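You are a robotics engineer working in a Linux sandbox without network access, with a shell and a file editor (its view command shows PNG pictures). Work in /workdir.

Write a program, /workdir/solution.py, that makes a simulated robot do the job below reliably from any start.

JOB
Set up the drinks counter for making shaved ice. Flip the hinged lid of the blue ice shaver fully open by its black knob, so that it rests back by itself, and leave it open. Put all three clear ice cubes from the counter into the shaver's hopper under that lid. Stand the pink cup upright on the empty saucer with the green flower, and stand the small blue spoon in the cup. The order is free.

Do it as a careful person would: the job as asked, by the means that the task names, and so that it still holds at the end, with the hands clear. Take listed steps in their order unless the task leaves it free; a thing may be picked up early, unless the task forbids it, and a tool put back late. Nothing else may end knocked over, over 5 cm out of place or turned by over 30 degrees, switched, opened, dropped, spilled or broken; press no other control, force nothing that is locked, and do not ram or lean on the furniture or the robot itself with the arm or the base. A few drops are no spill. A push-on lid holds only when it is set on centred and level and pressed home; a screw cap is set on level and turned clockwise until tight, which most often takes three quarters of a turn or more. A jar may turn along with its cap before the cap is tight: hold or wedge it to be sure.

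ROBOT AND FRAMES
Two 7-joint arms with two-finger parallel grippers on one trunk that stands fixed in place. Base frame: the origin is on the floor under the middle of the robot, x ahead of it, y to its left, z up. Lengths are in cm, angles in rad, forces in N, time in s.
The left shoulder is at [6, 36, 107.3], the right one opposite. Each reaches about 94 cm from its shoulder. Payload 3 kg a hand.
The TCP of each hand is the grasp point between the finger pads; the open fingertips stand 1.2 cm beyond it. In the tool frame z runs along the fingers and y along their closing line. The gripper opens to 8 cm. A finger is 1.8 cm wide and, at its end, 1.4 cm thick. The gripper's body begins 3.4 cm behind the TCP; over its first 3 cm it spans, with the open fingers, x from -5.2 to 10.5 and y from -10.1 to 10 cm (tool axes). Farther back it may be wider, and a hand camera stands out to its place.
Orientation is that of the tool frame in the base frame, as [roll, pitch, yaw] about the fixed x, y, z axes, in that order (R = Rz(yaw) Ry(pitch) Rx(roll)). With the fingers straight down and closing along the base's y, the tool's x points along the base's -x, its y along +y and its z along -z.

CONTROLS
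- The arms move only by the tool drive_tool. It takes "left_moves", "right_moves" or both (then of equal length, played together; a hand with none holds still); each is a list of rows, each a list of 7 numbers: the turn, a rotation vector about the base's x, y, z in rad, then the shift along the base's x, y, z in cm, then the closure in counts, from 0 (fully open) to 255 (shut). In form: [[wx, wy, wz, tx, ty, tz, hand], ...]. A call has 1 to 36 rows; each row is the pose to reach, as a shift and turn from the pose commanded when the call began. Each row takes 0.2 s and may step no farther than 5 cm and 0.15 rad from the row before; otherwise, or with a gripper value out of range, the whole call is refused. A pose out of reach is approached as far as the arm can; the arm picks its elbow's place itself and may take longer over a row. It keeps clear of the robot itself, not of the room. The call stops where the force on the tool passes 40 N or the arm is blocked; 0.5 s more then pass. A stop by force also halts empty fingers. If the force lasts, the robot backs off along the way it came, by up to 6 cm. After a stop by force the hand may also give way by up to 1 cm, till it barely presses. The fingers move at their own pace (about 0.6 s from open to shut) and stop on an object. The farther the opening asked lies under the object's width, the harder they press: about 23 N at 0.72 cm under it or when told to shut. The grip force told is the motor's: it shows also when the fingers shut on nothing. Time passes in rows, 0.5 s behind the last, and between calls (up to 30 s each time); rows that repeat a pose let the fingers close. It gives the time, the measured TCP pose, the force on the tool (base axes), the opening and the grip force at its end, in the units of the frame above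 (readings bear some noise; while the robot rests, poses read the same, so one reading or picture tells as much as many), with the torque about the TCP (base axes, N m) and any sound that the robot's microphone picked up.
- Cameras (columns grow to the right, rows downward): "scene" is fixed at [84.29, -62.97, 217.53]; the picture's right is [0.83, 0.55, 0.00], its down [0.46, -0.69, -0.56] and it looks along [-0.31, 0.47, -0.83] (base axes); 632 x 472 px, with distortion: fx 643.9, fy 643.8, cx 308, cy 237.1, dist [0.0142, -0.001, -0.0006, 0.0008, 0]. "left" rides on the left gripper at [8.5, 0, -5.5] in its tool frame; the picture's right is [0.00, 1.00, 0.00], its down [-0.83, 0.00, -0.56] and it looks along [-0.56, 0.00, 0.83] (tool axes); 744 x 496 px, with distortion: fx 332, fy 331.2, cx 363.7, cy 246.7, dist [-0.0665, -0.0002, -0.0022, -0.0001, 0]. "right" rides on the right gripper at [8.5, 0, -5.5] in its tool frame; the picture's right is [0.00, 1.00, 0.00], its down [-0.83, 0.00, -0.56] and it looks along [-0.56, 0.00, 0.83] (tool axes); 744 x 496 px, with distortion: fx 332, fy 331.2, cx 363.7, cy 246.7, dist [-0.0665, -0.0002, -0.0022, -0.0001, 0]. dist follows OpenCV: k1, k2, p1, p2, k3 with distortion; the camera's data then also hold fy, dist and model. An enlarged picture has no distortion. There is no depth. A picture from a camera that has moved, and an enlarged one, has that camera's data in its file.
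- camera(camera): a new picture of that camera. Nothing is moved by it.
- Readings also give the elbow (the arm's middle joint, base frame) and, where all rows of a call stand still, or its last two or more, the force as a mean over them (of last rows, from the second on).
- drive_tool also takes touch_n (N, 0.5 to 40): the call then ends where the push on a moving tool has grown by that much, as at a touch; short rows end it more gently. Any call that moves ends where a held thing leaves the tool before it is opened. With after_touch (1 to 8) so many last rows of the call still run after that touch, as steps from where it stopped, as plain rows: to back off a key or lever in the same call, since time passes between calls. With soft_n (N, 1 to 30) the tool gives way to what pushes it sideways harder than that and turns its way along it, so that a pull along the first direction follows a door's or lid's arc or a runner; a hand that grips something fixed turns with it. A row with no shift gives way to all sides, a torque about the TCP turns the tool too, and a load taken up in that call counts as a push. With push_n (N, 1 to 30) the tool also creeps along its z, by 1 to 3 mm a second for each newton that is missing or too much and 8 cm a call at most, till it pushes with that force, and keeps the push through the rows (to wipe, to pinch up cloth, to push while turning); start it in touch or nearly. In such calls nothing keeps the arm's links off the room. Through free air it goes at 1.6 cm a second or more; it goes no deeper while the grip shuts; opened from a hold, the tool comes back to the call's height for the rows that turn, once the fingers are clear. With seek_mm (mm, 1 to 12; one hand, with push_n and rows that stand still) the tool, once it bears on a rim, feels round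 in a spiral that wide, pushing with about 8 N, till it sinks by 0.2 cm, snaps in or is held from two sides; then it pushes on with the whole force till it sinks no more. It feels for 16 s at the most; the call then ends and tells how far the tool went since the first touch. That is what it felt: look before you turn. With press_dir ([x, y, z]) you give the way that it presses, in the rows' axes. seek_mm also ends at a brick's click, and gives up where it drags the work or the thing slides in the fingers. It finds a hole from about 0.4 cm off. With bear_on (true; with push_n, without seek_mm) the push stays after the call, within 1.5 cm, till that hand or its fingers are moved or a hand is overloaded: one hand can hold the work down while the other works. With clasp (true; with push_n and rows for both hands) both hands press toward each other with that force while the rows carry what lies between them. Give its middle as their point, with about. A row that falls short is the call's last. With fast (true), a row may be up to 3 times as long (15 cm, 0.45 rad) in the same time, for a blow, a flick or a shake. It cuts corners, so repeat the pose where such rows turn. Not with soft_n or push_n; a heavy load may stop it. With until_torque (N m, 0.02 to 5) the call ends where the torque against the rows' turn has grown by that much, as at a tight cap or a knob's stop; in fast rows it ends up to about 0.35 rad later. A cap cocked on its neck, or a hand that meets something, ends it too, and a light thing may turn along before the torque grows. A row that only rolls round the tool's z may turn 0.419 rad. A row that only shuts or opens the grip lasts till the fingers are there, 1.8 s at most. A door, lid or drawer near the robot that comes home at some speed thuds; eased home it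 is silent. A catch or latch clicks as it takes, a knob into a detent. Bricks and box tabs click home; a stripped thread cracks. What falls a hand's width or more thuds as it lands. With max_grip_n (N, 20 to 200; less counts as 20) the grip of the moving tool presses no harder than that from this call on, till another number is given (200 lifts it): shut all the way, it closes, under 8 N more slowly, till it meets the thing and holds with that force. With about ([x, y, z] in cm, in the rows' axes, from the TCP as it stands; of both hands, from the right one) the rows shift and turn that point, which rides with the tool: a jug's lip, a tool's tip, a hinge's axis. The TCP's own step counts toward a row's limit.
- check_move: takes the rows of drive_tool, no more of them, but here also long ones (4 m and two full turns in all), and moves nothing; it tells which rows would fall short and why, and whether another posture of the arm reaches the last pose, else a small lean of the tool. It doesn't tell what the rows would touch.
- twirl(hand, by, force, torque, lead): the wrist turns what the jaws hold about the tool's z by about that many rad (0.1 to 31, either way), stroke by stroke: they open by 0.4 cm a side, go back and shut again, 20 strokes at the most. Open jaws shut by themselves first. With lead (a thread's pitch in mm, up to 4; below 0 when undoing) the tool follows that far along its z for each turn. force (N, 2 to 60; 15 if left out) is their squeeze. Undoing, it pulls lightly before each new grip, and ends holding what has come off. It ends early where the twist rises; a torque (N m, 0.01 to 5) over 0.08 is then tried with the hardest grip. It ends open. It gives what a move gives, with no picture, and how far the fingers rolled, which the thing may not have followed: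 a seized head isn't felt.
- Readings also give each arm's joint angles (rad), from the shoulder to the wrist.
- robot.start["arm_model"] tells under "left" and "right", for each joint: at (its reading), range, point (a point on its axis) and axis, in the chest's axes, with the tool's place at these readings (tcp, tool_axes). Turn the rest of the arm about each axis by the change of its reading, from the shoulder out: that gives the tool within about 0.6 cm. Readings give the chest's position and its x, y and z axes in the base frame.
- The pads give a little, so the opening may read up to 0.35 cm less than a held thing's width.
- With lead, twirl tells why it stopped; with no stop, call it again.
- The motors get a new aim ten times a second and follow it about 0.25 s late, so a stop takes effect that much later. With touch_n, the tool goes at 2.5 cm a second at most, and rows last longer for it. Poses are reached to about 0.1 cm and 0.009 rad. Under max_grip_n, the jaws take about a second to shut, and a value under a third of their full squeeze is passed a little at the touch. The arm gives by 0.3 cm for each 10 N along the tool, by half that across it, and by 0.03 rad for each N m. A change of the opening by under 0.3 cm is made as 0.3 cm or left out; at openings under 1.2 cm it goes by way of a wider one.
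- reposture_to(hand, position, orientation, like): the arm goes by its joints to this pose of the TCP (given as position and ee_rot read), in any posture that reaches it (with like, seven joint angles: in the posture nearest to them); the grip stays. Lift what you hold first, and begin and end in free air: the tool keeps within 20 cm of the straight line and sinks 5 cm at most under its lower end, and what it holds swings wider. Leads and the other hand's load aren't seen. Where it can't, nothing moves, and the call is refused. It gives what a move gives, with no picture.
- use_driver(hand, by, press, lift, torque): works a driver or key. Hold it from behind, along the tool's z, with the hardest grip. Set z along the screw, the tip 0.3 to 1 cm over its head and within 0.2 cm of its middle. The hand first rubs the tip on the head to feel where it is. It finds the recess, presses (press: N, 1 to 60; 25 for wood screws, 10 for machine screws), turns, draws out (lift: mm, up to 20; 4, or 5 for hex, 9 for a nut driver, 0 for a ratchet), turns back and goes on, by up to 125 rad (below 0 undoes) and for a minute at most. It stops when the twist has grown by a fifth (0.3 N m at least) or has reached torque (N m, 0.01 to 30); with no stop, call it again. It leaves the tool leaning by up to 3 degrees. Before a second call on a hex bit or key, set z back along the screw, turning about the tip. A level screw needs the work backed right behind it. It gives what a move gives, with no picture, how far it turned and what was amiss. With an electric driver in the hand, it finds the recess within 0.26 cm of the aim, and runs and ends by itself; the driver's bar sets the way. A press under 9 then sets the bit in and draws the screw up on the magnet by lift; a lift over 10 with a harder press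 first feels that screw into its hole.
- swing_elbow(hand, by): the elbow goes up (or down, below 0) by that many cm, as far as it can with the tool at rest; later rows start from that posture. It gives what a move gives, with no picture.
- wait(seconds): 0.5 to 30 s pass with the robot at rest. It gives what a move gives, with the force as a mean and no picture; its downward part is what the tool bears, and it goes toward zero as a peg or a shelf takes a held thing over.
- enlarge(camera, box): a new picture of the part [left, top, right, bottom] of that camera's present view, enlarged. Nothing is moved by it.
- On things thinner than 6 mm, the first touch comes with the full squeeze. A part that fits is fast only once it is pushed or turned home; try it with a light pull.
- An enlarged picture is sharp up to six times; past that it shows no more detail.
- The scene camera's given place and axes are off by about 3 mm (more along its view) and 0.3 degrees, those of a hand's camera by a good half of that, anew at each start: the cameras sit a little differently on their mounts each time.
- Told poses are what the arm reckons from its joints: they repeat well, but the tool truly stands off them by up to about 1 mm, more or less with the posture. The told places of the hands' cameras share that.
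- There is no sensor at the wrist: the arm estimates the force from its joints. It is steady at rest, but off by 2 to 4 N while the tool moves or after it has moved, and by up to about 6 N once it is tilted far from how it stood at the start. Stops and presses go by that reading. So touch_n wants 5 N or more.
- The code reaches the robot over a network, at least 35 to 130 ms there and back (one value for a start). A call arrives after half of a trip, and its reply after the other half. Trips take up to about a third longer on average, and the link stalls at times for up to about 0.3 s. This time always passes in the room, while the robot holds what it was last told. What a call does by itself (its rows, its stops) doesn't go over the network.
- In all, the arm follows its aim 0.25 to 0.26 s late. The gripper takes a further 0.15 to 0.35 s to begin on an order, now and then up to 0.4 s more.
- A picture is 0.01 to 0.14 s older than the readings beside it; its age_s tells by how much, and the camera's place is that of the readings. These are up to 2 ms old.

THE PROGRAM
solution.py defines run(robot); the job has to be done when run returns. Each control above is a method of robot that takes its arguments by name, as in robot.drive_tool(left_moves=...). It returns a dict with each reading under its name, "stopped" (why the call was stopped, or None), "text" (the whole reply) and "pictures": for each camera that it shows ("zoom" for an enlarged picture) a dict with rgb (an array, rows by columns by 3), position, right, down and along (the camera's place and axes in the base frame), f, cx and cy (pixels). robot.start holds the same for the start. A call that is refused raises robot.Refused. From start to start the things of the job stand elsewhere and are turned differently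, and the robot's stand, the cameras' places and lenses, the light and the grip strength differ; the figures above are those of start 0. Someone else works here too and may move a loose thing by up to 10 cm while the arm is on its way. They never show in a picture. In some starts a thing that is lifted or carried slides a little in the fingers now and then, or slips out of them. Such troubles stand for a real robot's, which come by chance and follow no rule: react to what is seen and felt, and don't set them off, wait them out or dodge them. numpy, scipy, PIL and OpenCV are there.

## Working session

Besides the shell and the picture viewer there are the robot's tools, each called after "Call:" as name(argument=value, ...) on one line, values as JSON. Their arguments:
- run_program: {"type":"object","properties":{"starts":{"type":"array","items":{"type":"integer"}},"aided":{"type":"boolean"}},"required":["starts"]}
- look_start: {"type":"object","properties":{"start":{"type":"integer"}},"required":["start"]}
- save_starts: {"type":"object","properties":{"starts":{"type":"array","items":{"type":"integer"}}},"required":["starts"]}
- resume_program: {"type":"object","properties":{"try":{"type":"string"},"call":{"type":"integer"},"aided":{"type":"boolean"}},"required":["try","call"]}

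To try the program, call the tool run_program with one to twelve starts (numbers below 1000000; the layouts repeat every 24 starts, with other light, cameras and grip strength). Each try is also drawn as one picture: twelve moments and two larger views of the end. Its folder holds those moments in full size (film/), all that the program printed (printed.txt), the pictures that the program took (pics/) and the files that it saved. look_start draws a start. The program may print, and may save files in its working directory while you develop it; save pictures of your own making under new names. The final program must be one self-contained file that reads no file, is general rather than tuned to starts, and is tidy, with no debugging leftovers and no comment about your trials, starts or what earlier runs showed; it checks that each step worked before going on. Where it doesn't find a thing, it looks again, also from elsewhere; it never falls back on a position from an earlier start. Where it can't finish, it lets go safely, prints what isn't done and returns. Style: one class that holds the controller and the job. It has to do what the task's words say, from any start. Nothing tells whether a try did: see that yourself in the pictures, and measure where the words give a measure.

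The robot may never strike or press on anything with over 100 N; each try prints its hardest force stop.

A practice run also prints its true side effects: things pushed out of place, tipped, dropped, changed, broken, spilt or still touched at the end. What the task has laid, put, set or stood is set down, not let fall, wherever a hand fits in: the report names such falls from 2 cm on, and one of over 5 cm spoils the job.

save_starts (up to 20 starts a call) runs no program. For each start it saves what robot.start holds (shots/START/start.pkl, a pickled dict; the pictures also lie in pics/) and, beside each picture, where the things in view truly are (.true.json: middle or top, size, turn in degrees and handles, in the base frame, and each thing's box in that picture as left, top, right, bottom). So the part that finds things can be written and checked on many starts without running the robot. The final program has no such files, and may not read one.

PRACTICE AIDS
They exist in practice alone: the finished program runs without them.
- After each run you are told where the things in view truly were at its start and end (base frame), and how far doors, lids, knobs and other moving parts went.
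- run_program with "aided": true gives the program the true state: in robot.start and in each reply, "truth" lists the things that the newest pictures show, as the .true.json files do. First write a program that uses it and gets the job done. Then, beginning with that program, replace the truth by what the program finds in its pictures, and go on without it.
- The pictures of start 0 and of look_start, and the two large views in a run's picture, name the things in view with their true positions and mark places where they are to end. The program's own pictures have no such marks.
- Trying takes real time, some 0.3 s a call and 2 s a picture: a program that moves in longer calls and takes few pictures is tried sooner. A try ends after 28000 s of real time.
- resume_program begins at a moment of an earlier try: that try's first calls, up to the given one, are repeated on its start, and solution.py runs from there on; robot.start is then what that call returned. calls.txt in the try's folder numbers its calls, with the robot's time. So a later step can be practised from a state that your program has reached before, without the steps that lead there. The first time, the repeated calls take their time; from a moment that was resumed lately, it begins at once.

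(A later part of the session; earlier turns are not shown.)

```bash
cd /workdir && cat src/p4_job.py
```

```text
    # ---------------------------------------------------------------- taking and setting down

    def take(self, name, plan_grasp, widths, shape, feel_counter=False):
        """Goes to a thing, looks where it is now, grips it and lifts it. Gives the hand that holds it.

        plan_grasp gives a plan with the thing's frame, the grasp in it, the opening and where the fingers close.
        """
        plan = plan_grasp()
        for _ in range(5):
            hand, _, _ = self.begin(plan, plan and plan["opening"])
            moved = self.look_again(hand, name, plan["frame"])
            seen_from, plan = self.aim[hand][0], plan_grasp()
            if plan and plan["hand"] == hand and moved < 2 and np.linalg.norm(plan["positions"][0] - seen_from) < 6:
                break
        else:
            raise RuntimeError("the %s does not stay where it was seen" % name)
        hand, positions, axes = self.begin(plan, plan["opening"])
        grasp = plan["closes"]
        if feel_counter:
            self.move(hand, positions[1:grasp], axes[1:grasp], 1.5, touch_n=8)
            self.rest_on_counter(hand, positions[grasp], axes[grasp])
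        else:
            self.move(hand, positions[1:grasp + 1], axes[1:grasp + 1], 1.5, touch_n=8)
        if not widths[0] < self.grip(hand, 0.0) < widths[1]:
            self.empty_places += [plan["frame"][0]] if self.width(hand) < 0.1 else []
            self.grip(hand, plan["opening"])
            self.glide(hand, positions[grasp::-1], axes[grasp::-1], 1.5)
            raise RuntimeError("the fingers did not close on the %s" % name)
        self.load[hand] = dict(name=name, shape=shape, widths=widths, grasp=plan["grasp"], first_grasp=plan["grasp"])
        if name == "cube":
            self.cubes = [cube for cube in self.cubes if cube is not plan["frame"]]
        else:
            setattr(self, name, None)
        self.carry(hand, positions[grasp + 1:plan["lifted"] + 1], axes[grasp + 1:plan["lifted"] + 1], 1.5)
        return hand

    def rest_on_counter(self, hand, position, axes):
        """Feels for the counter near this pose and sets the fingertips lightly on it, so as to pinch a flat thing."""
        self.glide(hand, position - 0.5 * UP, axes, 0.2, touch_n=5)
        touched = min(self.pose(hand)[0][2] - position[2], 0.05)
        self.glide(hand, position + (touched - 0.12) * UP, axes, 0.2, touch_n=12)
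        if self.pose(hand)[0][2] > position[2] + 0.3:
            raise RuntimeError("the fingers landed on something above the counter")

    def held_frame(self, hand):
        """Where the held thing is; a grasp is the tool's pose in the thing's frame."""
        return compose(self.pose(hand), inverse(self.load[hand]["grasp"]))

    def check_hold(self, hand):
        load = self.load[hand]
        if load and not load["widths"][0] < self.width(hand) < load["widths"][1]:
            self.load[hand] = None
            raise RuntimeError("the %s slipped out of the fingers" % load["name"])

    def carry(self, hand, positions, axes, pace, **options):
        try:
            self.move(hand, positions, axes, pace, **options)
        finally:
            self.check_hold(hand)

    def begin_loaded(self, hand, plan):
        try:
            return self.begin(plan)
        finally:
            self.check_hold(hand)

    def let_go(self, hand, opening):
        """Opens the fingers and gives the frame in which the thing was left."""
        frame = self.held_frame(hand)
        self.grip(hand, opening)
        self.load[hand] = None
        return frame

    def carry_keys(self, frame, grasp, spot, swing, bend, height):
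        """Key poses of the tool that lift a thing, carry it round a bend and stand it level on a spot."""
        final = turn(UP, swing) @ levelled(frame[1])
        start, end = (np.where(UP > 0, COUNTER + height[:, None], p) for p in (frame[0], spot))
        start[:, 2] = np.maximum(start[:, 2], frame[0][2])
        middle = (start + end) / 2 - bend[:, None] * AHEAD
        middle[:, 0], middle[:, 2] = np.maximum(middle[:, 0], self.front + 5), start[:, 2]
        halfway = turn(UP, swing / 2) @ levelled(frame[1])
        keys = [frame, (start, frame[1]), (middle, halfway), (end, final), (spot, final)]
        return [compose(key, grasp) for key in keys]

    def bring_over(self, hand, spots, spot_cost, without=()):
        """Carries the held thing until it hangs level over one of the spots. Gives the pose that sets it down.

        The thing stays low and level on the way, unless the arm has to change its posture to get there.
        If there is no way for it as it was seen to hang, the hand goes by how it was gripped.
        """
        load, frame = self.load[hand], self.held_frame(hand)
        lowest = -np.min(load["shape"][:, 2] - load["shape"][:, 3])
        heights = np.array([3.2, 5.0, 9.0, 15.0]) + lowest
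        which, swing, bend, height = combinations(range(len(spots)), np.arange(-180, 180, 10), [0, 8, 16], heights)
        which = which.astype(int)
        keys = self.carry_keys(frame, load["grasp"], spots[which], swing, bend, height)
        cost = spot_cost[which] + 0.004 * np.abs(swing) + 0.04 * bend + 0.2 * np.abs(height - heights[1])
        if load["name"] == "spoon":
            cost += 4 * np.maximum(0.7 - (turn(UP, swing) @ frame[1])[:, 0, 0], 0)
        clearance = {"balls": self.tool_balls(hand, 3.0), "solids": self.solids(without), "floor": COUNTER - 0.5}
        plan = self.choose([hand], stroke(keys, [2, 10, 10, 3]), cost, from_here=True, **clearance)
        if plan:
            corners = [2, 12, 22] if np.linalg.norm(plan["positions"][22] - plan["positions"][2]) < 3 else slice(2, 23)
            self.carry(hand, plan["positions"][corners], plan["axes"][corners], 3.6)
        else:
            usable = (bend == 0) & (height > heights[0])
            positions, axes = stroke(keys[3:], [3])
            plan = self.choose([hand], (positions[usable], axes[usable]), cost[usable], **clearance)
            if plan is None and load["grasp"] is not load["first_grasp"]:
                load["grasp"] = load["first_grasp"]
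                return self.bring_over(hand, spots, spot_cost, without)
            self.begin_loaded(hand, plan)
        return plan["positions"][-1], plan["axes"][-1]

    def set_down(self, hand, position, axes, opening):
        """Lowers the held thing until it is felt to stand, lets go and draws back. Gives its frame."""
        self.carry(hand, position + 1.5 * UP, axes, 1.5, touch_n=8)
        self.glide(hand, position - 0.6 * UP, axes, 0.3, touch_n=5)
        self.check_hold(hand)
        frame = self.let_go(hand, opening)
        self.glide(hand, self.aim[hand][0] - 5.5 * unit(axes[:, 2] - 0.5 * UP), axes, 1.5)
        return frame

    def put_aside(self, hand, near):
        """Stands the held thing on a free part of the counter, as near to the given place as may be.

        A spoon is laid with its bowl away from the robot, where its handle is easiest to take.
        """
        load = self.load[hand]
        x, y = combinations(self.front + np.arange(9, 36, 3), np.arange(self.end + 9, 40, 3))
        spots = np.c_[x, y, np.full(len(x), COUNTER - np.min(load["shape"][:, 2] - load["shape"][:, 3]))]
        size = np.linalg.norm(load["shape"][:, :2], axis=1).max()
        room = gaps(spots[:, None], size, self.solids(), cap=9.0)
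        cost = np.where(room > 2, 0.1 * np.linalg.norm(spots[:, :2] - near[:2], axis=1) - 0.3 * room, np.inf)
        best = np.argsort(cost)[:6]
        position, axes = self.bring_over(hand, spots[best], cost[best])
        at, turned = self.set_down(hand, position, axes, self.width(hand) + 2)
        frame = np.r_[at[:2], spots[0, 2]], levelled(turned)
        if load["name"] == "cube":
            self.cubes.append(frame)
        else:
            setattr(self, load["name"], frame)

    # ---------------------------------------------------------------- the lid

    def lid_is_open(self):
        """The pictures need to show this only roughly once the lid has been felt on its stop."""
        return self.lid >= LID_OPEN - (8.0 if self.lid_felt_home else 3.5)

    def open_lid(self):
        """Swings the lid open by its knob. What the arm cannot follow of the arc, the fingertips finish."""
        self.inspect_shaver()
        if self.lid < LID_STAYS - 8:
            self.swing_lid()
            self.inspect_shaver()
        if LID_STAYS - 8 <= self.lid and not self.lid_is_open():
            self.press_lid_back()
            self.inspect_shaver()
        if not self.lid_is_open():
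            raise RuntimeError("the lid stands at only %.0f degrees" % self.lid)

    def plan_swing(self):
        """A stroke that pinches the knob and swings the lid back as far as the arm can follow.

        The round knob pivots between the fingers, so the hand need not turn as far as the lid.
        """
        count, draw = 12000, self.random.uniform
        last = np.minimum(draw(LID_STAYS, LID_OPEN + 14, count), LID_OPEN + 3)
        bearing, flip = draw(-30, 100, count), 180.0 * self.random.integers(2, size=count)
        first_lean, last_lean = draw(0, 55, count), draw(55, 115, count)
        share = np.linspace(0, 1, 15)
        angles = self.lid + (last[:, None] - self.lid) * share
        lean = first_lean[:, None] + (last_lean - first_lean)[:, None] * share
        in_lid = turn(UP, bearing)[:, None] @ turn(LEFT, -lean) @ turn(UP, flip)[:, None] @ FINGERS_DOWN
        positions, axes = compose(self.lid_frame(angles), (KNOB + 0.15 * UP - 0.3 * in_lid[..., 2], in_lid))
        way_in = stroke([(positions[:, 0] - 5 * axes[:, 0, :, 2], axes[:, 0]), (positions[:, 0], axes[:, 0])], [3])
        away = (positions[:, -1] - draw(3, 9, (count, 1)) * axes[:, -1, :, 2]
                + draw(0, 3, (count, 1)) * self.lid_frame(last)[1][..., 2])
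        nod = turn(axes[:, -1, :, 1], draw(-25, 25, count))
        way_out = stroke([(positions[:, -1], axes[:, -1]), (away, nod @ axes[:, -1])], [4])
        path = tuple(np.concatenate([a[:, :-1], b, c[:, 1:]], 1) for a, b, c in zip(way_in, (positions, axes), way_out))
        lid = np.pad(angles, ((0, 0), (3, 4)), "edge")
        cost = 0.12 * (LID_OPEN + 3 - last) + 1.0 * (last < LID_OPEN + 3) + 0.004 * np.abs(bearing) + 0.3 * (flip > 0)
        balls = hand_balls(KNOB_WIDTH + 1.5)
        ends = gaps(placed(placed(balls[:, :3], *compose(inverse(self.lid_frame(last)), (away, path[1][:, -1]))),
                           *self.shaver), balls[:, 3], [self.lid_plate(0.0)])
        keep = ends > 1.2
        balls[:, 3] += 0.25
        plan = self.choose(HANDS, (path[0][keep], path[1][keep]), cost[keep], balls, self.solids(without=["lid"]),
                           margin=0.2, lid=lid[keep])
        return plan and dict(plan, last=last[keep][plan["index"]])

    def swing_lid(self):
        """Pinches the knob lightly, takes it round the hinge and lets go."""
        plan = self.plan_swing()
        hand, positions, axes = self.begin(plan, KNOB_WIDTH + 1.8)
        positions, axes = self.follow_shaver(hand, positions, axes)
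        self.move(hand, positions[1:4], axes[1:4], 1.7, touch_n=8)
        if self.grip(hand, KNOB_WIDTH - 0.4) < KNOB_WIDTH - 0.25:
            raise RuntimeError("the fingers did not close on the knob")
        self.move(hand, positions[4:16], axes[4:16], 1.5)
        self.glide(hand, positions[16:18], axes[16:18], 1.0, touch_n=8)
        self.lid = min(plan["last"], LID_OPEN)
        self.grip(hand, KNOB_WIDTH + 1.5)
        if not self.glide(hand, positions[18:], axes[18:], 1.5):
            self.back_off(hand)

    def plan_press(self):
        """A stroke that lays the shut fingertips against the lid and eases it back onto its stop."""
        radius, across, pitch, bearing, roll = combinations(
            [7.5, 9.0], [-2, 0, 2], [35, 50, 65, 80], [-35, -15, 0, 15, 35], [-90, -45, 0, 45, 90, 180])
        axes = self.shaver[1] @ turn(UP, bearing) @ turn(LEFT, -pitch) @ turn(UP, roll) @ FINGERS_DOWN
        angles = np.linspace(self.lid - 22, LID_OPEN + 3, 8)
        origins, frames = self.lid_frame(angles)
        normals = frames[:, :, 2]
        balls = hand_balls(0.0)
        foremost = np.einsum("nij,pj,mi->nmp", axes, balls[balls[:, 2] > 1, :3], normals).max(-1)
        touch = np.c_[HINGE[0] - radius, across, np.full(len(radius), 26.05)]
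        positions = origins + apply(frames, touch[:, None]) - (foremost[..., None] + 0.001) * normals
        path = positions, np.repeat(axes[:, None], len(angles), 1)
        cost = 0.01 * np.abs(pitch - 65) + 0.1 * np.abs(across) + 0.003 * np.abs(roll)
        return self.choose(HANDS, path, cost, balls, self.solids(without=["lid"]),
                           lid=np.tile(np.maximum(angles, self.lid), (len(cost), 1)))

    def press_lid_back(self):
        hand, positions, axes = self.begin(self.plan_press(), 0.0)
        self.glide(hand, positions[1:], axes[1:], 0.8, touch_n=6)
        self.lid, self.lid_felt_home = LID_OPEN, np.linalg.norm(self.pose(hand)[0] - positions[-1]) < 1.0
        self.move(hand, positions[0], axes[0], 2.0)

    # ---------------------------------------------------------------- the ice

    def ice_is_loaded(self):
        return self.loaded >= CUBES and not self.cubes

    def load_ice(self):
        """Puts one more cube into the hopper. A hand that cannot reach deep into it passes the cube to the other."""
        if self.lid < LID_OPEN - 10:
            raise RuntimeError("the lid is not open")
        if not self.cubes:
            raise RuntimeError("an ice cube was not found")
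        level = np.array([0.0, 0.0, 0.55]), turn(LEFT, -15.0) @ FINGERS_DOWN
        falls = {plan["hand"]: plan["fall"] for plan in (self.plan_release(hand, level) for hand in HANDS) if plan}
        good = [hand for hand, fall in falls.items() if fall <= max(1.8, min(falls.values()))]
        hand = self.take("cube", lambda: self.plan_cube_grasp(good) or self.plan_cube_grasp(HANDS), (2.2, 3.2),
                         as_balls(cube_corners()))
        for _ in range(3):
            plan = self.plan_release(hand, self.load[hand]["grasp"])
            if hand not in good and (plan is None or plan["fall"] > 2.3):
                return self.put_aside(hand, self.shaver[0] - 22 * AHEAD + 8 * LEFT)
            positions, axes = self.follow_shaver(*self.begin_loaded(hand, plan))
            self.carry(hand, positions[1], axes[1], 1.5, touch_n=8)
            self.glide(hand, positions[-1], axes[-1], 1.0, touch_n=6)
            self.check_hold(hand)
            self.hopper_spots.append(self.held_frame(hand)[0])
            height = placed(cube_corners(), *self.held_frame(hand))[:, 2].min() - COUNTER - HOPPER_FLOOR
            if height < max(3.4, plan["fall"] + 0.4):
                self.release_cube(hand)
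                return self.move(hand, positions[0], axes[0], 1.5)
            self.carry(hand, positions[0], axes[0], 1.5)
        raise RuntimeError("the cube did not get down into the hopper")
< truncated lines 262-273 >
...         self.move(hand, at + 2.6 * UP, axes, 1.0)
            if self.grip(hand, 1.5) < 2.0:
                return
            self.glide(hand, at, axes, 1.0, touch_n=6)
            self.grip(hand, opening + more)
        raise RuntimeError("the cube stays between the fingers")

    def plan_cube_grasp(self, hands):
        """The best grasp on any cube that lies about: across two faces, leaning as need be.

        In tight places the fingers open less, or the hand stands aside and the fingers draw the cube in.
        """
        for opening, shifts in ((5.0, [0]), (4.1, [0]), (OPEN, [-1.9, 1.9])):
            face, twist, pitch, roll, steep, shift = combinations(
                [0, 90, 180, 270], [0, -14, 14], np.arange(-50, 51, 10), [0, -12, 12], [0, 1], shifts)
            flush = turn(UP, face) @ turn(LEFT, pitch) @ FINGERS_DOWN
            in_cube = turn(UP, face + twist) @ turn(AHEAD, roll) @ turn(LEFT, pitch) @ FINGERS_DOWN
            cost = (pitch / 40) ** 2 + np.abs(twist) / 10 + np.abs(roll) / 7 + 0.2 * steep
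            back = 0.55 + 0.0035 * np.abs(pitch)[:, None]
            plans = []
            for cube in self.cubes:
                at, axes = compose(cube, (shift[:, None] * in_cube[..., 1] - back * in_cube[..., 2], in_cube))
                above = at + 7.5 * unit(steep[:, None] * 1.5 * UP - axes[..., 2])
                others = [box(-CUBE_HALF, CUBE_HALF, *c) for c in self.cubes if c is not cube]
                plan = self.choose(hands, stroke([(above, axes), (at, axes)], [4]), cost, hand_balls(opening),
                                   self.solids(without=["cubes"]) + others, floor=COUNTER + 0.15)
                if plan:
                    i = plan["index"]
                    there_and_back = {key: np.r_[plan[key], plan[key][-2::-1]] for key in ("positions", "axes")}
                    plans.append(dict(plan, frame=cube, grasp=(-back[i] * flush[i, :, 2], flush[i]), opening=opening,
                                      closes=4, lifted=8, **there_and_back))
                    if plan["cost"] < 2.5 and cube is self.cubes[0]:
                        break
            if plans:
                best = min(plans, key=lambda plan: plan["cost"])
                self.cubes.sort(key=lambda cube: cube is not best["frame"])
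                return best
        return None

    def plan_release(self, hand, grasp):
        """A stroke that lowers a held cube as deep into the hopper as the hand will go, filling it from the back."""
        count, draw = 1500, self.random.uniform
        bearing, flip = draw(-55, 55, count), 180.0 * (draw(0, 1, count) < 0.3)
        lean = turn(AHEAD, draw(-5, 5, count)) @ turn(LEFT, -draw(-8, 38, count))
        axes = self.shaver[1] @ turn(UP, bearing) @ lean @ turn(UP, flip) @ FINGERS_DOWN
        cube_at, cube_axes = inverse(grasp)
        corners = placed(cube_corners(), cube_at, cube_axes)
        balls = np.r_[hand_balls(2 * CUBE_HALF[0] + 0.6), as_balls(corners, -0.1)]
        spot = draw(-3.1, 3.1, (count, 1)) * heading(bearing) + draw(-0.8, 0.8, (count, 1)) * heading(bearing + 90)
        lowest = self.shaver[0] + spot @ self.shaver[1].T - apply(axes, cube_at)
        lowest[:, 2] = COUNTER + HOPPER_FLOOR - placed(corners, np.zeros(3), axes)[..., 2].min(1)
        falls = np.arange(4.0, 0.4, -0.25)
        points = placed(balls[:, :3], lowest[:, None] + falls[:, None] * UP, axes[:, None])
        clear = np.logical_and.accumulate(gaps(points, balls[:, 3], self.solids(), cap=1.0) > 0.37, axis=1)
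        fall = falls[np.maximum(clear.sum(1) - 1, 0)]
        low = lowest + fall[:, None] * UP
        middle = low + apply(axes, cube_at)
        crowd = sum(np.maximum(3.2 - np.linalg.norm((middle - other)[:, :2], axis=1), 0) for other in self.hopper_spots)
        tipped = 1 - np.abs((axes @ cube_axes)[:, 2]).max(1)
        depth = {0: -0.6, 1: 0.3}.get(self.loaded, 0) * spot[:, 0]
        cost = 0.3 * fall + 4 * np.maximum(fall - 1.8, 0) + 1.5 * crowd + 3 * tipped + depth
        keep = np.flatnonzero(clear[:, 0])
        if not len(keep):
            return None
        path = stroke([(lowest[keep] + 8.5 * UP, axes[keep]), (low[keep], axes[keep])], [6])
        plan = self.choose([hand], path, cost[keep], balls, self.solids())
        return plan and dict(plan, fall=fall[keep[plan["index"]]])

    # ---------------------------------------------------------------- the cup

    def cup_is_set(self):
        return (self.cup is not None and self.saucer is not None and self.cup[1][2, 2] > 0.98
                and np.linalg.norm(self.cup[0][:2] - self.saucer[:2]) < 1.5)

    def plan_cup_grasp(self):
        """A pinch of the cup's wall from which the cup can be carried to the saucer."""
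        slope = np.degrees(np.arctan2(CUP_RIM - CUP_FOOT, CUP_HEIGHT))
        bearing, flip, pitch, swing, bend, height = combinations(np.arange(0, 360, 20), [0, 180], [0, -25, 25],
                                                                 np.arange(-120, 121, 30), [0, 8, 16], [3.2, 6])
        wall = turn(UP, bearing) @ turn(AHEAD, -slope)
        grasp = (apply(wall, -1.6 * UP) + apply(turn(UP, bearing), np.array([0, CUP_RIM - 0.15, CUP_HEIGHT])),
                 wall @ turn(LEFT, pitch) @ turn(UP, flip) @ FINGERS_DOWN)
        keys = self.carry_keys(self.cup, grasp, self.saucer + SAUCER_WELL * UP, swing, bend, height)
        at, axes = keys[0]
        path = stroke([(at + 7 * compose(self.cup, (at, wall))[1][..., 2], axes)] + keys, [3, 2, 10, 10, 3])
        cost = np.abs(pitch) / 25 + 0.004 * np.abs(swing) + 0.04 * bend
        rim = np.r_[circle(CUP_RIM, CUP_HEIGHT, 12), circle(CUP_FOOT, 0, 8)]
        solids = self.solids(without=["cup", "saucer"])
        carried = placed(rim, *compose(path, inverse((grasp[0][:, None], grasp[1][:, None]))))[:, 5:]
        cost = np.where(gaps(carried, 0.0, solids, cap=1.0).min(1) > 0.5, cost, cost + 50)
        plan = self.choose(HANDS, path, cost, hand_balls(3.0), solids)
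        return plan and dict(plan, frame=self.cup, grasp=(grasp[0][plan["index"]], grasp[1][plan["index"]]),
                             opening=3.0, closes=3, lifted=5)

    def set_cup(self):
        """Carries the cup over the saucer, looks at both, sets it down and checks how it stands."""
        if self.cup is None or self.saucer is None:
            raise RuntimeError("the %s was not found" % ("saucer" if self.cup else "cup"))
        shape = as_balls(np.r_[circle(CUP_RIM, CUP_HEIGHT, 16), circle(4.1, 3.3, 12), circle(CUP_FOOT, 0, 12)])
        hand = self.take("cup", self.plan_cup_grasp, (0.1, 1.2), shape)
        if self.spoon and not self.spoon_lies_flat():
            self.spoon = None
        for _ in range(4):
            aimed_at = self.saucer
            position, axes = self.bring_over(hand, (aimed_at + SAUCER_WELL * UP)[None], np.zeros(1), without=["saucer"])
            self.look_at_cup_and_saucer(hand)
            if np.linalg.norm(self.saucer - aimed_at) < 1 and self.held_frame(hand)[1][2, 2] > 0.95:
                break
        else:
            raise RuntimeError("the saucer does not stay where it was seen")
        upright = self.saucer + SAUCER_WELL * UP, levelled(self.held_frame(hand)[1])
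        position, axes = compose(upright, self.load[hand]["grasp"])
        self.carry(hand, np.r_[position[:2], self.aim[hand][0][2]], axes, 1.0)
        self.cup = self.set_down(hand, position, axes, 3.0)
        self.inspect_cup()
        if not self.cup_is_set():
            raise RuntimeError("the cup does not stand in the middle of the saucer")

    # ---------------------------------------------------------------- the spoon

    def spoon_lies_flat(self):
        return abs(self.spoon[1][2, 0]) < 0.5

    def spoon_is_in_cup(self):
        return (self.spoon is not None and self.cup is not None and not self.spoon_lies_flat()
                and np.linalg.norm(self.spoon[0][:2] - self.cup[0][:2]) < CUP_RIM)

    def plan_stand(self, hand, grasp):
        """A stroke that lowers the held spoon, bowl first, to just above where it will lean in the cup."""
        bearing, slope, roll, rise = combinations(np.arange(0, 360, 15), [45, 53], [0, -20, 20], [1, 0])
        axes = turn(UP, bearing) @ turn(LEFT, slope) @ turn(AHEAD, roll)
        outward = (2.2 - 0.11 * (slope - 45))[:, None] * heading(bearing)
        frames = [(self.cup[0] + (CUP_FLOOR + lift) * UP + share * outward - SPOON_HALF * axes[..., 0], axes)
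                  for share, lift in ((0.45, 8.5), (0.8, 2), (1, 0.3))]
        keys = [compose(frame, grasp) for frame in frames]
        at, turned = keys[-1]
        path = stroke(keys + [(at + 6 * unit(rise[:, None] * UP - turned[..., 2]), turned)], [3, 2, 3])
        swept = placed(SPOON_BALLS[:, :3], *stroke(frames, [3, 2]))
        room = gaps(swept, SPOON_BALLS[:, 3], self.solids(without=["cup", "saucer"]))
        cost = (slope - 45) / 8 + np.abs(roll) / 25 + 0.1 * rise + 50 * (room.min(1) < 0.5)
        plan = self.choose([hand], path, cost, hand_balls(2.6), self.solids(without=["spoon"]))
        return plan if plan and plan["cost"] < 50 else None

    def plan_spoon_grasp(self):
        """A pinch of the spoon's handle, if possible one with which it can then be stood in the cup."""
        along, lean, flip = combinations([-3.5, -4.8], [0, 12, 25, 38, -15, -30, -45], [0, 180])
        in_spoon = turn(LEFT, -lean) @ turn(UP, flip) @ FINGERS_DOWN
        tips = placed(np.array([[-0.9, 0, 1.2], [0.9, 0, 1.2]]), np.zeros(3), in_spoon)
        grasp = np.c_[along - tips[..., 0].mean(1), np.zeros(len(tips)), -0.2 - tips[..., 2].min(1)], in_spoon
        at, axes = compose(self.spoon, grasp)
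        keys = at + 8 * unit(UP - axes[..., 2]), at + 1.2 * UP, at, at + 4 * UP
        path = stroke([(key, axes) for key in keys], [3, 1, 2])
        plans = []
        for hand, i in itertools.product(HANDS, range(len(lean))):
            cost = np.array([abs(lean[i] - 8) / 25 + 0.3 * (along[0] - along[i])])
            plan = self.choose([hand], (path[0][i:i + 1], path[1][i:i + 1]), cost, hand_balls(2.8),
                               self.solids(without=["spoon"]), floor=COUNTER - 0.3)
            if plan:
                plans.append(dict(plan, frame=self.spoon, grasp=(grasp[0][i], grasp[1][i]), opening=2.8,
                                  closes=4, lifted=6))
        plans.sort(key=lambda plan: plan["cost"])
        stands = ((plan, self.plan_stand(plan["hand"], plan["grasp"])) for plan in plans)
        fitting = list(itertools.islice(((plan["cost"] + stand["cost"], plan) for plan, stand in stands if stand), 5))
        return min(fitting, key=lambda pair: pair[0])[1] if fitting else next(iter(plans), None)

    def stand_spoon(self):
        """Brings the spoon over the cup, looks at both, leans it in and checks how it stands."""
        if not self.cup_is_set():
            raise RuntimeError("the cup is not on the saucer")
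        if self.spoon is None:
            self.inspect_cup()
            if self.spoon_is_in_cup():
                return
            raise RuntimeError("the spoon was not found")
        hand = self.take("spoon", self.plan_spoon_grasp, (0.3, 1.4), SPOON_BALLS, feel_counter=True)
        for tolerance in (0.7, 0.7, 1.0, 1.5, 1.5):
            plan = self.plan_stand(hand, self.load[hand]["grasp"])
            if plan is None:
                return self.put_aside(hand, np.array([self.front + 15, 0.0]))
            _, positions, axes = self.begin_loaded(hand, plan)
            if self.look_at_spoon_and_cup(hand) > tolerance:
                continue
            self.glide(hand, positions[1:6], axes[1:6], 1.2, touch_n=6)
            self.check_hold(hand)
            tip = placed(SPOON_HALF * AHEAD[None], *self.held_frame(hand))[0]
            if tip[2] < self.cup[0][2] + 2.5:
                break
            self.carry(hand, positions[0], axes[0], 1.5)
        else:
            raise RuntimeError("the spoon did not get down into the cup")
        self.spoon = self.let_go(hand, 2.6)
        self.move(hand, positions[6:], axes[6:], 1.5)
        self.inspect_cup()
        if not self.spoon_is_in_cup():
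            raise RuntimeError("the spoon does not stand in the cup")

    # ---------------------------------------------------------------- the job

    def parts(self):
        """The parts of the job: what each is called, whether it holds now, and the step that works on it."""
        return [("the lid is fully open", self.lid_is_open(), self.open_lid),
                ("all ice cubes are in the hopper", self.ice_is_loaded(), self.load_ice),
                ("the cup stands on the saucer", self.cup_is_set(), self.set_cup),
                ("the spoon stands in the cup", self.spoon_is_in_cup(), self.stand_spoon)]

    def attempt(self, step, *details):
        """Runs a step; after a setback, frees the hands. Tells whether the step went through."""
        try:
            step(*details)
            return True
        except (RuntimeError, self.robot.Refused) as setback:
            print("Setback: %s." % setback)
        for hand in HANDS:
            try:
                self.free(hand)
            except (RuntimeError, self.robot.Refused) as setback:
                print("Setback while freeing the %s hand: %s." % (hand, setback))
        return False

    def free(self, hand):
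        """Sets down what the hand holds and takes it out into the open."""
        with contextlib.suppress(RuntimeError):
            self.check_hold(hand)
        if self.load[hand] is None and self.reading[hand + "_grip_force"] > 3:
            self.grip(hand, min(OPEN, self.width(hand) + 1.5))
        self.back_off(hand)
        if self.load[hand] is not None:
            self.put_aside(hand, self.held_frame(hand)[0])

    def clear_hands(self):
        for hand in HANDS:
            self.free(hand)
            self.park(hand)

    def work(self):
        """Works on the open parts in turn, looking round anew after each setback, until all hold or are given up."""
        setbacks, checked = [0] * len(self.parts()), False
        for _ in range(40):
            open_parts = [(setbacks[i] // 2, i, step) for i, (_, done, step) in enumerate(self.parts())
                          if not done and setbacks[i] < 8]
            if open_parts:
                _, i, step = min(open_parts)
                checked = False
                if not self.attempt(step):
                    setbacks[i] += 1
                    self.attempt(self.survey)
            elif checked:
                return
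            else:
                checked = self.attempt(self.final_look) or self.attempt(self.survey)

    def run(self):
        self.first_survey()
        if any(self.attempt(self.survey) for _ in range(4)):
            self.work()
        self.attempt(self.clear_hands)
        for name, done, _ in self.parts():
            print(("Done: %s." if done else "NOT DONE: %s.") % name)


def run(robot):
    ShavedIceSetup(robot).run()
```

```bash
cd /workdir && cat src/p3_look.py src/p3a_find.py
```

```text
    # ---------------------------------------------------------------- looking

    def shoot(self, camera, around=None, radius=None):
        """A list with one new view. Given a point and a radius, it is enlarged, or left out if that is out of sight."""
        if around is None:
            return [self.as_view(self.robot.camera(camera=camera)["pictures"][camera], camera)]
        lens = dict(self.robot.start["pictures"][camera])
        lens["position"], axes = compose(self.pose(camera), (CAMERA_AT, CAMERA_AXES))
        lens["right"], lens["down"], lens["along"] = axes.T
        middle, depth = project(lens, around)
        size = np.array(lens["rgb"].shape[1::-1])
        if depth < 5 or np.any(middle < 0) or np.any(middle > size):
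            return []
        half = size / 2 * np.clip(lens["f"] * radius / depth / (size[1] / 2), 1 / 6, 0.95)
        middle = np.clip(middle, half, size - 1 - half)
        corners = [int(value) for value in np.r_[middle - half, middle + half]]
        return [self.as_view(self.robot.enlarge(camera=camera, box=corners)["pictures"]["zoom"], camera)]

    def shoot_with_both(self, hand, around, radius):
        """The view from this hand, and an enlarged one of a point from the other."""
        return self.shoot(hand) + self.shoot(self.other(hand), around, radius)

    def view_from(self, target, distance, bearings, elevations):
        """Brings a hand's camera to where it has a free sight of the target. Gives the hand."""
        bearing, elevation, top, spin = combinations(bearings, elevations, [-1, 1], [0, -45, 45])
        outward = apply(turn(UP, bearing) @ turn(LEFT, elevation), -AHEAD)
        picture_top = apply(turn(outward, spin), top[:, None] * apply(turn(UP, bearing) @ turn(LEFT, elevation), UP))
        position, axes = viewpoint(target + distance * outward, target, picture_top)
        sight = target + np.linspace(8, distance, 12)[:, None] * outward[:, None]
        cost = np.abs(elevation - elevations[0]) / 20 + np.abs(bearing - bearings[0]) / 60 + np.abs(spin) / 90
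        cost += 5 * np.maximum(2.5 - gaps(sight, 0.0, self.solids(without=["hopper", "cubes"])), 0)
        plan = self.choose(HANDS, (position[:, None], axes[:, None]), cost, hand_balls(OPEN), self.solids(), margin=2.5)
        return self.begin(plan)[0]

    def scan(self):
        """Views of the whole counter from above. Each scan but the first takes them from other places."""
        views = []
        for hand, ahead in (("right", 37), ("right", 58), ("left", 58), ("left", 37)):
            aside = self.random.uniform(-1, 1, 3) * [4, 8, 1] * min(self.scans, 1)
            wanted = np.array([ahead, 17 * SIDE[hand], 141]) + aside
            back, up = combinations([0, 4, 8], [0, 4, 8])
            eyes = wanted - back[:, None] * AHEAD + up[:, None] * UP
            position, axes = viewpoint(eyes, np.r_[wanted[:2], COUNTER], AHEAD)
            self.begin(self.choose([hand], (position[:, None], axes[:, None]), (back + up) / 4, hand_balls(OPEN),
                                   self.solids(), margin=2.5))
            views += self.shoot(hand)
        self.scans += 1
        return views

    def first_survey(self):
        """Finds the machines in the pictures that the robot starts with, before the arms go near them."""
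        for hand in HANDS:
            self.check_mount(hand, self.as_view(self.robot.start["pictures"][hand], hand))
        self.find_machines([self.as_view(picture, camera) for camera, picture in self.robot.start["pictures"].items()])

    def survey(self):
        """Looks over the whole counter and finds everything anew."""
        views = self.scan()
        self.find_machines(views + self.shoot("scene"))
        if self.shaver is None:
            raise RuntimeError("the shaver was not found")
        self.find_counter(views)
        self.find_tableware(views)
        if not self.spoon_is_in_cup():
            self.spoon = self.find_lying_spoon(views)
        missing = max(CUBES - self.loaded, 0)
        hints = self.find_cubes(views, least=MAYBE_A_CUBE)
        self.cubes = [frame for rank, (frame, merit) in enumerate(hints)
                      if merit > (LOOKS["cube"]["sure"] if rank < missing else CLEARLY_A_CUBE)]
        if len(self.cubes) < missing:
            hints += self.find_cubes(views, highest=FOOT_HEIGHT, least=MAYBE_A_CUBE) + self.comb_for_cubes()
            self.follow_up(distinct([hint for hint in hints if self.is_new_cube(hint[0])]), missing)

    def comb_for_cubes(self):
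        """Searches the counter piece by piece in enlarged pictures, which are exposed anew and so get past glare."""
        found = []
        for x, y in combinations(self.front + np.arange(7, 52, 14), np.arange(self.end + 10, 45, 20)).T:
            place = np.array([x, y, COUNTER])
            views = self.shoot("left", place, 10) + self.shoot("right", place, 10)
            found += self.find_cubes(views, place, FOOT_HEIGHT, MAYBE_A_CUBE) if views else []
        return found

    def follow_up(self, hints, wanted):
        """Looks closely at what might be cubes until enough are known. Failing that, the likeliest hints count."""
        for frame, _ in hints[:7]:
            if len(self.cubes) < wanted:
                self.attempt(self.inspect_for_cube, frame[0])
        likely = [frame for frame, merit in hints if merit > LOOKS["cube"]["sure"] and self.is_new_cube(frame)]
        self.cubes = (self.cubes + likely)[:wanted]

    def inspect_for_cube(self, place):
        """Looks at a place from close by, and takes note of the cube if there clearly is one."""
        hand = self.view_from(place, 22, self.random.permutation([0, -40, 40, -80, 80]), [60, 45, 75, 35])
        for view in self.shoot(hand) + self.shoot(hand, place, 5):
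            self.cubes += [frame for frame, _ in self.find_cubes([view], place, FOOT_HEIGHT, CLEARLY_A_CUBE)
                           if np.linalg.norm(frame[0] - place) < 2 and self.is_new_cube(frame)]

    def inspect_shaver(self):
        top = self.shaver[0] + HINGE[2] * UP
        views = self.shoot_with_both(self.view_from(top, 30, [35, 15, 55, -35, -15], [40, 30, 55]), top, 16)
        self.refit_shaver(views)
        self.find_lid(views)

    def inspect_cup(self):
        """Looks closely at the cup, the saucer under it and the spoon in it."""
        place = self.cup[0]
        views = self.shoot(self.view_from(place + 5 * UP, 24, [0, -40, 40, -80, 80], [70, 60, 50]))
        self.find_tableware(views, place)
        if self.spoon is None or not self.spoon_lies_flat():
            self.spoon = self.cup and self.find_leaning_spoon(views)

    def final_look(self):
        """Checks all parts of the job once more."""
        self.inspect_shaver()
        self.survey()
        if self.cup is not None:
            self.inspect_cup()

    def follow_shaver(self, hand, positions, axes):
        """Looks at the shaver from where the hand is, and gives a stroke that is fitted to what it shows."""
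        planned_for = self.shaver
        self.refit_shaver(self.shoot_with_both(hand, planned_for[0] + HINGE[2] * UP, 16))
        if np.linalg.norm(self.shaver[0] - planned_for[0]) > 1:
            raise RuntimeError("the shaver is not where it was seen")
        return compose(self.shaver, compose(inverse(planned_for), (positions, axes)))

    def look_again(self, hand, name, frame):
        """Finds the thing that the hand hovers over. Gives how far it is from the frame in which it was expected.

        Glare may hide it from this hand. Then enlarged pictures from both hands are tried, and if the
        survey that follows a miss shows the thing in the same place again, the fingers go by that.
        """
        self.cubes = [cube for cube in self.cubes if cube is not frame]
        find = {"cube": self.find_cube_again, "spoon": self.find_lying_spoon,
                "cup": lambda views, expected: self.find_cup(views, expected[0])}[name]
        radius = 5 if name == "cube" else 10
        seen = (find(self.shoot(hand), frame) or find(self.shoot(hand, frame[0], radius), frame)
                or find(self.shoot(self.other(hand), frame[0], 2 * radius), frame))
        if seen is None and not self.misses_at(frame[0]):
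            self.empty_places.append(frame[0])
            raise RuntimeError("the %s is not where it was seen" % name)
        if name == "cube":
            self.cubes.insert(0, seen or frame)
        else:
            setattr(self, name, seen or frame)
        return np.linalg.norm(seen[0] - frame[0]) if seen else 0.0

    def look_at_cup_and_saucer(self, hand):
        """Finds how the cup hangs in the fingers, and the saucer under it."""
        views = self.shoot_with_both(hand, self.saucer + 5 * UP, 14)
        self.find_load(views, hand)
        saucer = self.find_saucer(views, self.held_frame(hand), self.saucer)
        if saucer is None:
            raise RuntimeError("the saucer is not where it was seen")
        self.saucer = saucer

    def look_at_spoon_and_cup(self, hand):
        """Finds how the spoon hangs in the fingers, and the cup under it. Gives how far either is off."""
        place = self.cup[0]
        views = self.shoot_with_both(hand, self.held_frame(hand)[0] - 4 * UP, 14)
        strayed = self.find_load(views, hand)
        self.cup = self.find_cup(views, place) or self.cup
        moved = np.linalg.norm(self.cup[0] - place)
        if moved > 1:
            self.find_tableware(views, place)
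        if not self.cup_is_set():
            raise RuntimeError("the cup is no longer on the saucer")
        return max(strayed, moved)

    # ---------------------------------------------------------------- finding things in pictures

    def limbs(self, hand):
        """Solids that fit the arm closely, to tell what it hides from a camera."""
        balls, tool = self.forearm(hand, self.joints(hand))
        elbow, wrist, half = balls[:2].mean(0), balls[10], self.width(hand) / 2
        finger = (half + 1.0, 1.1, -1.2, 1.3), (half + 1.9, 1.6, -3.5, -1.0)
        fingers = [box([-1.1, side * middle - thick, low], [1.1, side * middle + thick, high], *tool)
                   for side in (-1, 1) for middle, thick, low, high in finger]
        return fingers + [rod(self.arms[hand]["points"][0], elbow, 6.5), rod(elbow, wrist, 6.5),
                          box([-5, -5, -27], [5, 5, -12], *tool), box([-2.7, -10.3, -13], [2.7, 10.3, -3.3], *tool),
                          box([3, -3.2, -9.5], [11.5, 3.2, -4.5], *tool)]

    def as_view(self, picture, camera):
        """A picture that was just taken, with its camera's place corrected and with what the robot hides in it."""
        view = {key: np.array(value) if isinstance(value, (list, tuple)) else value for key, value in picture.items()}
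        if camera in HANDS:
            view["position"] = view["position"] + self.pose(camera)[1] @ self.mount[camera]
        view["robot"] = depth_map(view, self.limbs("left") + self.limbs("right"))
        return view

    def check_mount(self, hand, view):
        """Measures, on the open fingers, how far the hand's camera sits off its told place."""
        tool, uncovered = self.pose(hand), dict(view, depth=np.full_like(view["robot"], 999))
        seen, merit = self.fit([uncovered], "fingers", tool, [0.2, 0.2, 0.2, 0, 0, 0], (0.2, 0.1, 0.05, 0.03), tool)
        if merit > LOOKS["fingers"]["sure"]:
            self.mount[hand] += (tool[0] - seen[0]) @ tool[1]

    def mind_cover(self, views, names=MACHINES, cup=None):
        """Marks in the pictures what is hidden by the robot, the named things and a cup in the given frame."""
        solids = self.solids(only=names) + ([rod([0, 0, 1], [0, 0, CUP_HEIGHT], CUP_RIM - 0.6, *cup)] if cup else [])
        for view in views:
            view["depth"] = np.minimum(view["robot"], depth_map(view, solids))

    def merit(self, views, name, frames, blur):
        looks = LOOKS[name]
        return ((1 - looks["by_paint"]) * edge_match(views, looks, frames, blur)
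                + looks["by_paint"] * paint_match(views, looks["paint"], frames, looks["in_sight"]))

    def fit(self, views, name, frame, spread, blurs=(0.3, 0.15, 0.08), about=None):
        """Improves a thing's frame by a narrowing random search. Gives the frame and its merit.

        The spread gives the doubt in the shifts along the axes of about, and in the turns round them that follow.
        """
        def moved(changes):
            turned = turn(changes[..., 3:], 1.0)
            return compose(about, compose((apply(turned, changes[..., :3]), turned), compose(inverse(about), frame)))

        about = about or (frame[0], np.eye(3))
        mean, spread = np.zeros(6), np.array(spread, float)
        for blur in np.repeat(blurs, 3):
            tries = mean + spread * np.r_[np.zeros((1, 6)), self.random.normal(size=(90, 6))]
            merits = self.merit(views, name, moved(tries), blur)
            best = tries[np.argsort(-merits)[:8]]
            mean = np.average(best, 0, 1 / np.arange(1, 9) ** 2)
            spread = 0.35 * spread + 0.65 * np.minimum(1.3 * best.std(0), spread)
        return moved(mean), merits.max()

    def ground(self, points, margin=0.0):
        """How far the shaver's foot or the saucer would raise a thing at these places."""
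        height = np.zeros(len(points))
        if self.shaver is not None:
            off = np.abs((points - self.shaver[0]) @ self.shaver[1])[:, :2]
            height[np.all(off < np.add([10, 9], margin), 1)] = FOOT_HEIGHT
        if self.saucer is not None:
            off = np.linalg.norm(points[:, :2] - self.saucer[:2], axis=1)
            height[off < SAUCER_RADIUS - 2 + 3 * margin] = SAUCER_WELL
        return height

    def search(self, views, name, near=None, count=3, highest=None):
        """Tries a thing all over the counter, or near a place. Gives the best frames with their merits.

        With highest, it is tried on top of what is no higher than that, and kept away from what is higher.
        """
        looks = LOOKS[name]
        low, high = ((18, -45), (95, 55)) if near is None else (near[:2] - 16, near[:2] + 16)
        x, y = np.meshgrid(*[np.arange(a, b, looks["grid"]) for a, b in zip(low, high)])
        places = np.c_[x.ravel(), y.ravel(), np.full(x.size, COUNTER + looks["height"])]
        if self.front is not None:
            places = places[self.over_counter(places, 0.0)]
        if highest is not None:
            places = places[self.ground(places, 1.0) <= highest]
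            places[:, 2] += self.ground(places)
        if not len(places):
            return []
        paint, (anchor, *_) = next(iter(looks["paint"].items()))
        shown = paint_match(views, {paint: anchor[None] * UP}, (places, np.eye(3)))
        places = places[np.argsort(-shown)[:np.clip(np.sum(shown > 0.2), 1, 24000 // len(looks["yaws"]))]]
        axes = np.tile(turn(UP, looks["yaws"]), (len(places), 1, 1))
        positions = np.repeat(places, len(looks["yaws"]), 0) - axes @ (anchor * [1, 1, 0])
        merits = np.concatenate([self.merit(views, name, (positions[part], axes[part]), 0.5 * looks["grid"])
                                 for part in np.array_split(np.arange(len(axes)), len(axes) // 3000 + 1)])
        found = []
        while len(found) < count and merits.max() > -1:
            best = np.argmax(merits)
            frame, merit = self.refit(views, name, (positions[best], axes[best]))
            left_its_ground = highest is not None and np.ptp(self.ground(np.array([frame[0], positions[best]]))) > 0
            found.append((frame, merit - 0.2 * left_its_ground))
            merits[np.linalg.norm(positions - positions[best], axis=1) < 2.5] = -1
        return sorted(found, key=lambda pair: -pair[1])

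    def refit(self, views, name, frame):
        """Fits a thing that stands on its ground from a rough frame."""
        grid, yaws = LOOKS[name]["grid"], LOOKS[name]["yaws"]
        spread = [0.6 * grid, 0.6 * grid, 0, 0, 0, np.ptp(yaws[:2]) / 2]
        return self.fit(views, name, frame, spread, grid * np.array([0.4, 0.2, 0.1]))

    def find(self, views, name, guesses=(), near=None, highest=None):
        """The frame in which the pictures show a thing, or None. Guesses are favoured a little."""
        fitted = [self.refit(views, name, guess) for guess in guesses if guess is not None]
        found = [(frame, merit + 0.1) for frame, merit in fitted] + self.search(views, name, near, highest=highest)
        frame, merit = max(found, key=lambda pair: pair[1], default=(None, 0))
        return frame if merit > LOOKS[name]["sure"] else None

    def find_counter(self, views):
        """The counter's front edge and its right end are where the light top ends above the dark floor."""
        def edge(places, across, along, span):
            points = COUNTER * UP + places[:, None, None] * across + span[:, None] * along
            total = count = 0
            for view in views:
                light = np.log(cv2.GaussianBlur(view["rgb"][..., 1].astype(np.float32), (0, 0), 0.8) + 12)
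                inner, outer = project(view, points + 1.3 * across), project(view, points + 0.3 * across)
                seen = unhidden(view, *inner) & unhidden(view, *outer)
                step = look_up(light, inner[0].reshape(-1, 2)) - look_up(light, outer[0].reshape(-1, 2))
                total += np.sum(np.clip(step, -0.5, 0.5).reshape(seen.shape) * seen, 1)
                count += seen.sum(1)
            return places[np.argmax(total / np.maximum(count, len(span)))]

        x, y, _ = self.shaver[0]
        self.front = edge(np.arange(14, x - 12, 0.5), AHEAD, LEFT, y + np.arange(-10, 50))
        self.end = edge(y - np.arange(9, 45, 0.5), LEFT, AHEAD, self.front + np.arange(1, 45))

    def find_machines(self, views):
        """Finds the shaver, and the grater that stands in the arms' way; of the grater the clearest sighting counts."""
        self.mind_cover(views, [])
        self.shaver = self.find(views, "shaver", [self.shaver]) or self.shaver
        self.mind_cover(views, ["shaver", "lid"])
        sightings = [(self.grater, self.grater_merit)] + self.search(views, "grater")
        self.grater, self.grater_merit = max(sightings, key=lambda pair: pair[1])

    def refit_shaver(self, views):
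        """Corrects the shaver's frame from close by."""
        self.mind_cover(views, ["grater"])
        frame, merit = self.fit(views, "shaver", self.shaver, [0.3, 0.3, 0, 0, 0, 0.7])
        frame = frame if merit > LOOKS["shaver"]["sure"] else self.find(views, "shaver", near=self.shaver[0])
        if frame is None:
            raise RuntimeError("the shaver was not seen")
        self.shaver = frame

    def find_lid(self, views):
        """Measures how far the lid stands open."""
        self.mind_cover(views, ["grater"])
        angles = np.arange(-3, LID_OPEN + 8, 0.5)
        merits = self.merit(views, "lid", self.lid_frame(angles), 0.2)
        if merits.max() < LOOKS["lid"]["sure"]:
            raise RuntimeError("the lid was not seen")
        self.lid = np.clip(angles[np.argmax(merits)], 0, LID_OPEN)

    def misses_at(self, place):
        """How often the eye or the fingers have found nothing at this place."""
        return sum(np.linalg.norm(place - other) < 1.5 for other in self.empty_places)

    def is_new_cube(self, frame):
        return all(np.linalg.norm(frame[0] - other[0]) > 2.0 for other in self.cubes)

    def find_cubes(self, views, near=None, highest=0.0, least=LOOKS["cube"]["sure"]):
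        """Frames and merits of what look like cubes, the likeliest first.

        Places that were found empty count for less, and so do the patterned saucer and the shaver's foot.
        """
        self.mind_cover(views, cup=self.cup)
        found = [(frame, merit - 0.1 * self.misses_at(frame[0]) - 0.06 * (frame[0][2] > COUNTER + 2))
                 for frame, merit in self.search(views, "cube", near, 6, highest)]
        return distinct([(frame, merit) for frame, merit in found if merit > least])

    def find_cube_again(self, views, expected):
        """The cube in or near the expected frame that is none of the other known cubes, or None."""
        found = [(frame, merit) for frame, merit in self.find_cubes(views, expected[0]) if self.is_new_cube(frame)]
        frame, merit = self.fit(views, "cube up close", expected, [0.25, 0.25, 0, 0, 0, 7], (0.16, 0.1))
        frame, merit = max([(frame, merit + 0.18)] + found, key=lambda pair: pair[1])
        return frame if merit > LOOKS["cube"]["sure"] else None

    def find_cup(self, views, near=None):
        self.mind_cover(views)
        return self.find(views, "cup", near=near, highest=FOOT_HEIGHT)

    def find_saucer(self, views, cup, near=None):
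        """The middle of the saucer's foot, or None. The cup may stand on it and hide the flower."""
        self.mind_cover(views, cup=cup)
        places = self.saucer, cup and cup[0]
        guesses = [(np.r_[place[:2], COUNTER], np.eye(3)) for place in places if place is not None]
        frame = self.find(views, "saucer", guesses, near)
        return frame and frame[0]

    def find_tableware(self, views, near=None):
        """Finds the cup and the saucer; the cup twice, since it stands higher if the saucer is under it."""
        cup = self.find_cup(views, near)
        self.saucer = self.find_saucer(views, cup, near)
        self.cup = cup and self.find_cup(views, cup[0])

    def find_lying_spoon(self, views, expected=None):
        """The spoon's frame, or None. The shaver's foot is left out, since it is of much the same blue."""
        self.mind_cover(views, cup=self.cup)
        return self.find(views, "lying spoon", [expected], expected and expected[0], highest=SAUCER_WELL)

    def find_leaning_spoon(self, views):
        """The frame of the spoon if it leans in the cup, else None."""
        self.mind_cover(views)
        bearing, slope = combinations(np.arange(0, 360, 4), [38, 43, 48])
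        axes = turn(UP, bearing) @ turn(LEFT, slope)
        positions = self.cup[0] + 2.9 * heading(bearing) + 0.25 * UP - SPOON_HALF * axes[..., 0]
        best = np.argmax(self.merit(views, "spoon", (positions, axes), 0.3))
        frame, merit = self.fit(views, "spoon", (positions[best], axes[best]), [0.3, 0.3, 0.15, 2, 2, 4], (0.25, 0.12))
        return frame if merit > LOOKS["spoon"]["sure"] / 2 else None

    def find_load(self, views, hand):
        """Measures how the held thing sits in the fingers. Gives how far that is from what was assumed.

        Only a much better match counts as a sign that it has slid or pivoted since it was gripped.
        """
        load, assumed, tool = self.load[hand], self.held_frame(hand), self.pose(hand)
        name, as_gripped = load["name"], compose(tool, inverse(load["first_grasp"]))
        about = tool[0], as_gripped[1] if name == "spoon" else tool[1]
        self.mind_cover(views, ["shaver", "lid", "grater"])
        still = self.fit(views, name, as_gripped, [0.12, 0.08, 0.12, 1, 2, 1], (0.2, 0.1), about)
        pivoted = [compose((tool[0] - swing @ tool[0], swing), as_gripped)
                   for swing in turn(about[1][:, 1], LOOKS[name]["pivots"])]
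        slid = max((self.fit(views, name, frame, LOOKS[name]["play"], (0.2, 0.1), about) for frame in pivoted),
                   key=lambda pair: pair[1])
        if slid[1] > max(still[1] + 0.12, 0.9 * LOOKS[name]["sure"]):
            frame = slid[0]
        else:
            frame = still[0] if still[1] > LOOKS[name]["sure"] else as_gripped
        load["grasp"] = compose(inverse(frame), tool)
        points = load["shape"][:, :3]
        return np.linalg.norm(placed(points, *frame) - placed(points, *assumed), axis=1).max()
```

```bash
cd /workdir && ls runs/034_start175 runs/034_start175/pics | head -120; awk '$2>225 && $2<330' runs/034_start175/calls.txt
```

```text
runs/034_start175:
calls.txt
film
film.png
pics
printed.txt
solution.py

runs/034_start175/pics:
000_left.json
000_left.png
000_right.json
000_right.png
000_scene.json
000_scene.png
006_right.json
006_right.png
009_right.json
009_right.png
013_left.json
013_left.png
015_left.json
015_left.png
016_scene.json
016_scene.png
020_right.json
020_right.png
021_zoom.json
021_zoom.png
025_right.json
025_right.png
026_zoom.json
026_zoom.png
037_right.json
037_right.png
038_zoom.json
038_zoom.png
046_left.json
046_left.png
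057_left.json
057_left.png
058_zoom.json
058_zoom.png
074_right.json
074_right.png
084_right.json
084_right.png
085_zoom.json
085_zoom.png
099_right.json
099_right.png
110_right.json
110_right.png
111_zoom.json
111_zoom.png
124_right.json
124_right.png
126_right.json
126_right.png
128_right.json
128_right.png
136_right.json
136_right.png
137_zoom.json
137_zoom.png
148_left.json
148_left.png
152_left.json
152_left.png
163_left.json
163_left.png
164_zoom.json
164_zoom.png
170_left.json
170_left.png
173_right.json
173_right.png
175_right.json
175_right.png
179_left.json
179_left.png
183_left.json
183_left.png
184_scene.json
184_scene.png
187_left.json
187_left.png
190_right.json
190_right.png
192_right.json
192_right.png
195_left.json
195_left.png
200_left.json
200_left.png
201_scene.json
201_scene.png
205_right.json
205_right.png
207_right.json
207_right.png
210_left.json
210_left.png
212_left.json
212_left.png
213_scene.json
213_scene.png
217_right.json
217_right.png
219_right.json
219_right.png
224_left.json
224_left.png
226_left.json
226_left.png
227_scene.json
227_scene.png
229_left.json
229_left.png
233_right.json
134 227.1 s drive_tool
135 228.1 s drive_tool
136 229.8 s drive_tool
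137 231.1 s reposture_to
138 231.2 s camera
139 234.1 s reposture_to
140 236.6 s reposture_to
141 236.7 s camera
142 238.2 s reposture_to
143 238.3 s camera
144 241.2 s reposture_to
145 244.1 s reposture_to
146 244.2 s camera
147 245.8 s reposture_to
148 247.6 s reposture_to
149 247.6 s camera
150 247.7 s camera
151 262.6 s reposture_to
152 262.7 s camera
153 265.6 s reposture_to
154 268.1 s reposture_to
155 268.2 s camera
156 270.1 s reposture_to
157 270.1 s camera
158 273.2 s reposture_to
159 276.0 s reposture_to
160 276.1 s camera
161 277.6 s reposture_to
162 278.9 s reposture_to
163 278.9 s camera
164 279.2 s camera
165 292.6 s reposture_to
166 295.2 s reposture_to
167 295.2 s camera
168 296.9 s reposture_to
169 296.9 s camera
170 299.8 s reposture_to
171 302.3 s reposture_to
172 302.4 s camera
173 304.6 s reposture_to
174 304.6 s camera
175 304.7 s camera
176 318.6 s reposture_to
177 321.0 s reposture_to
178 321.1 s camera
179 323.0 s reposture_to
180 323.1 s camera
181 325.0 s reposture_to
182 326.7 s reposture_to
183 329.7 s reposture_to
184 329.8 s camera
```

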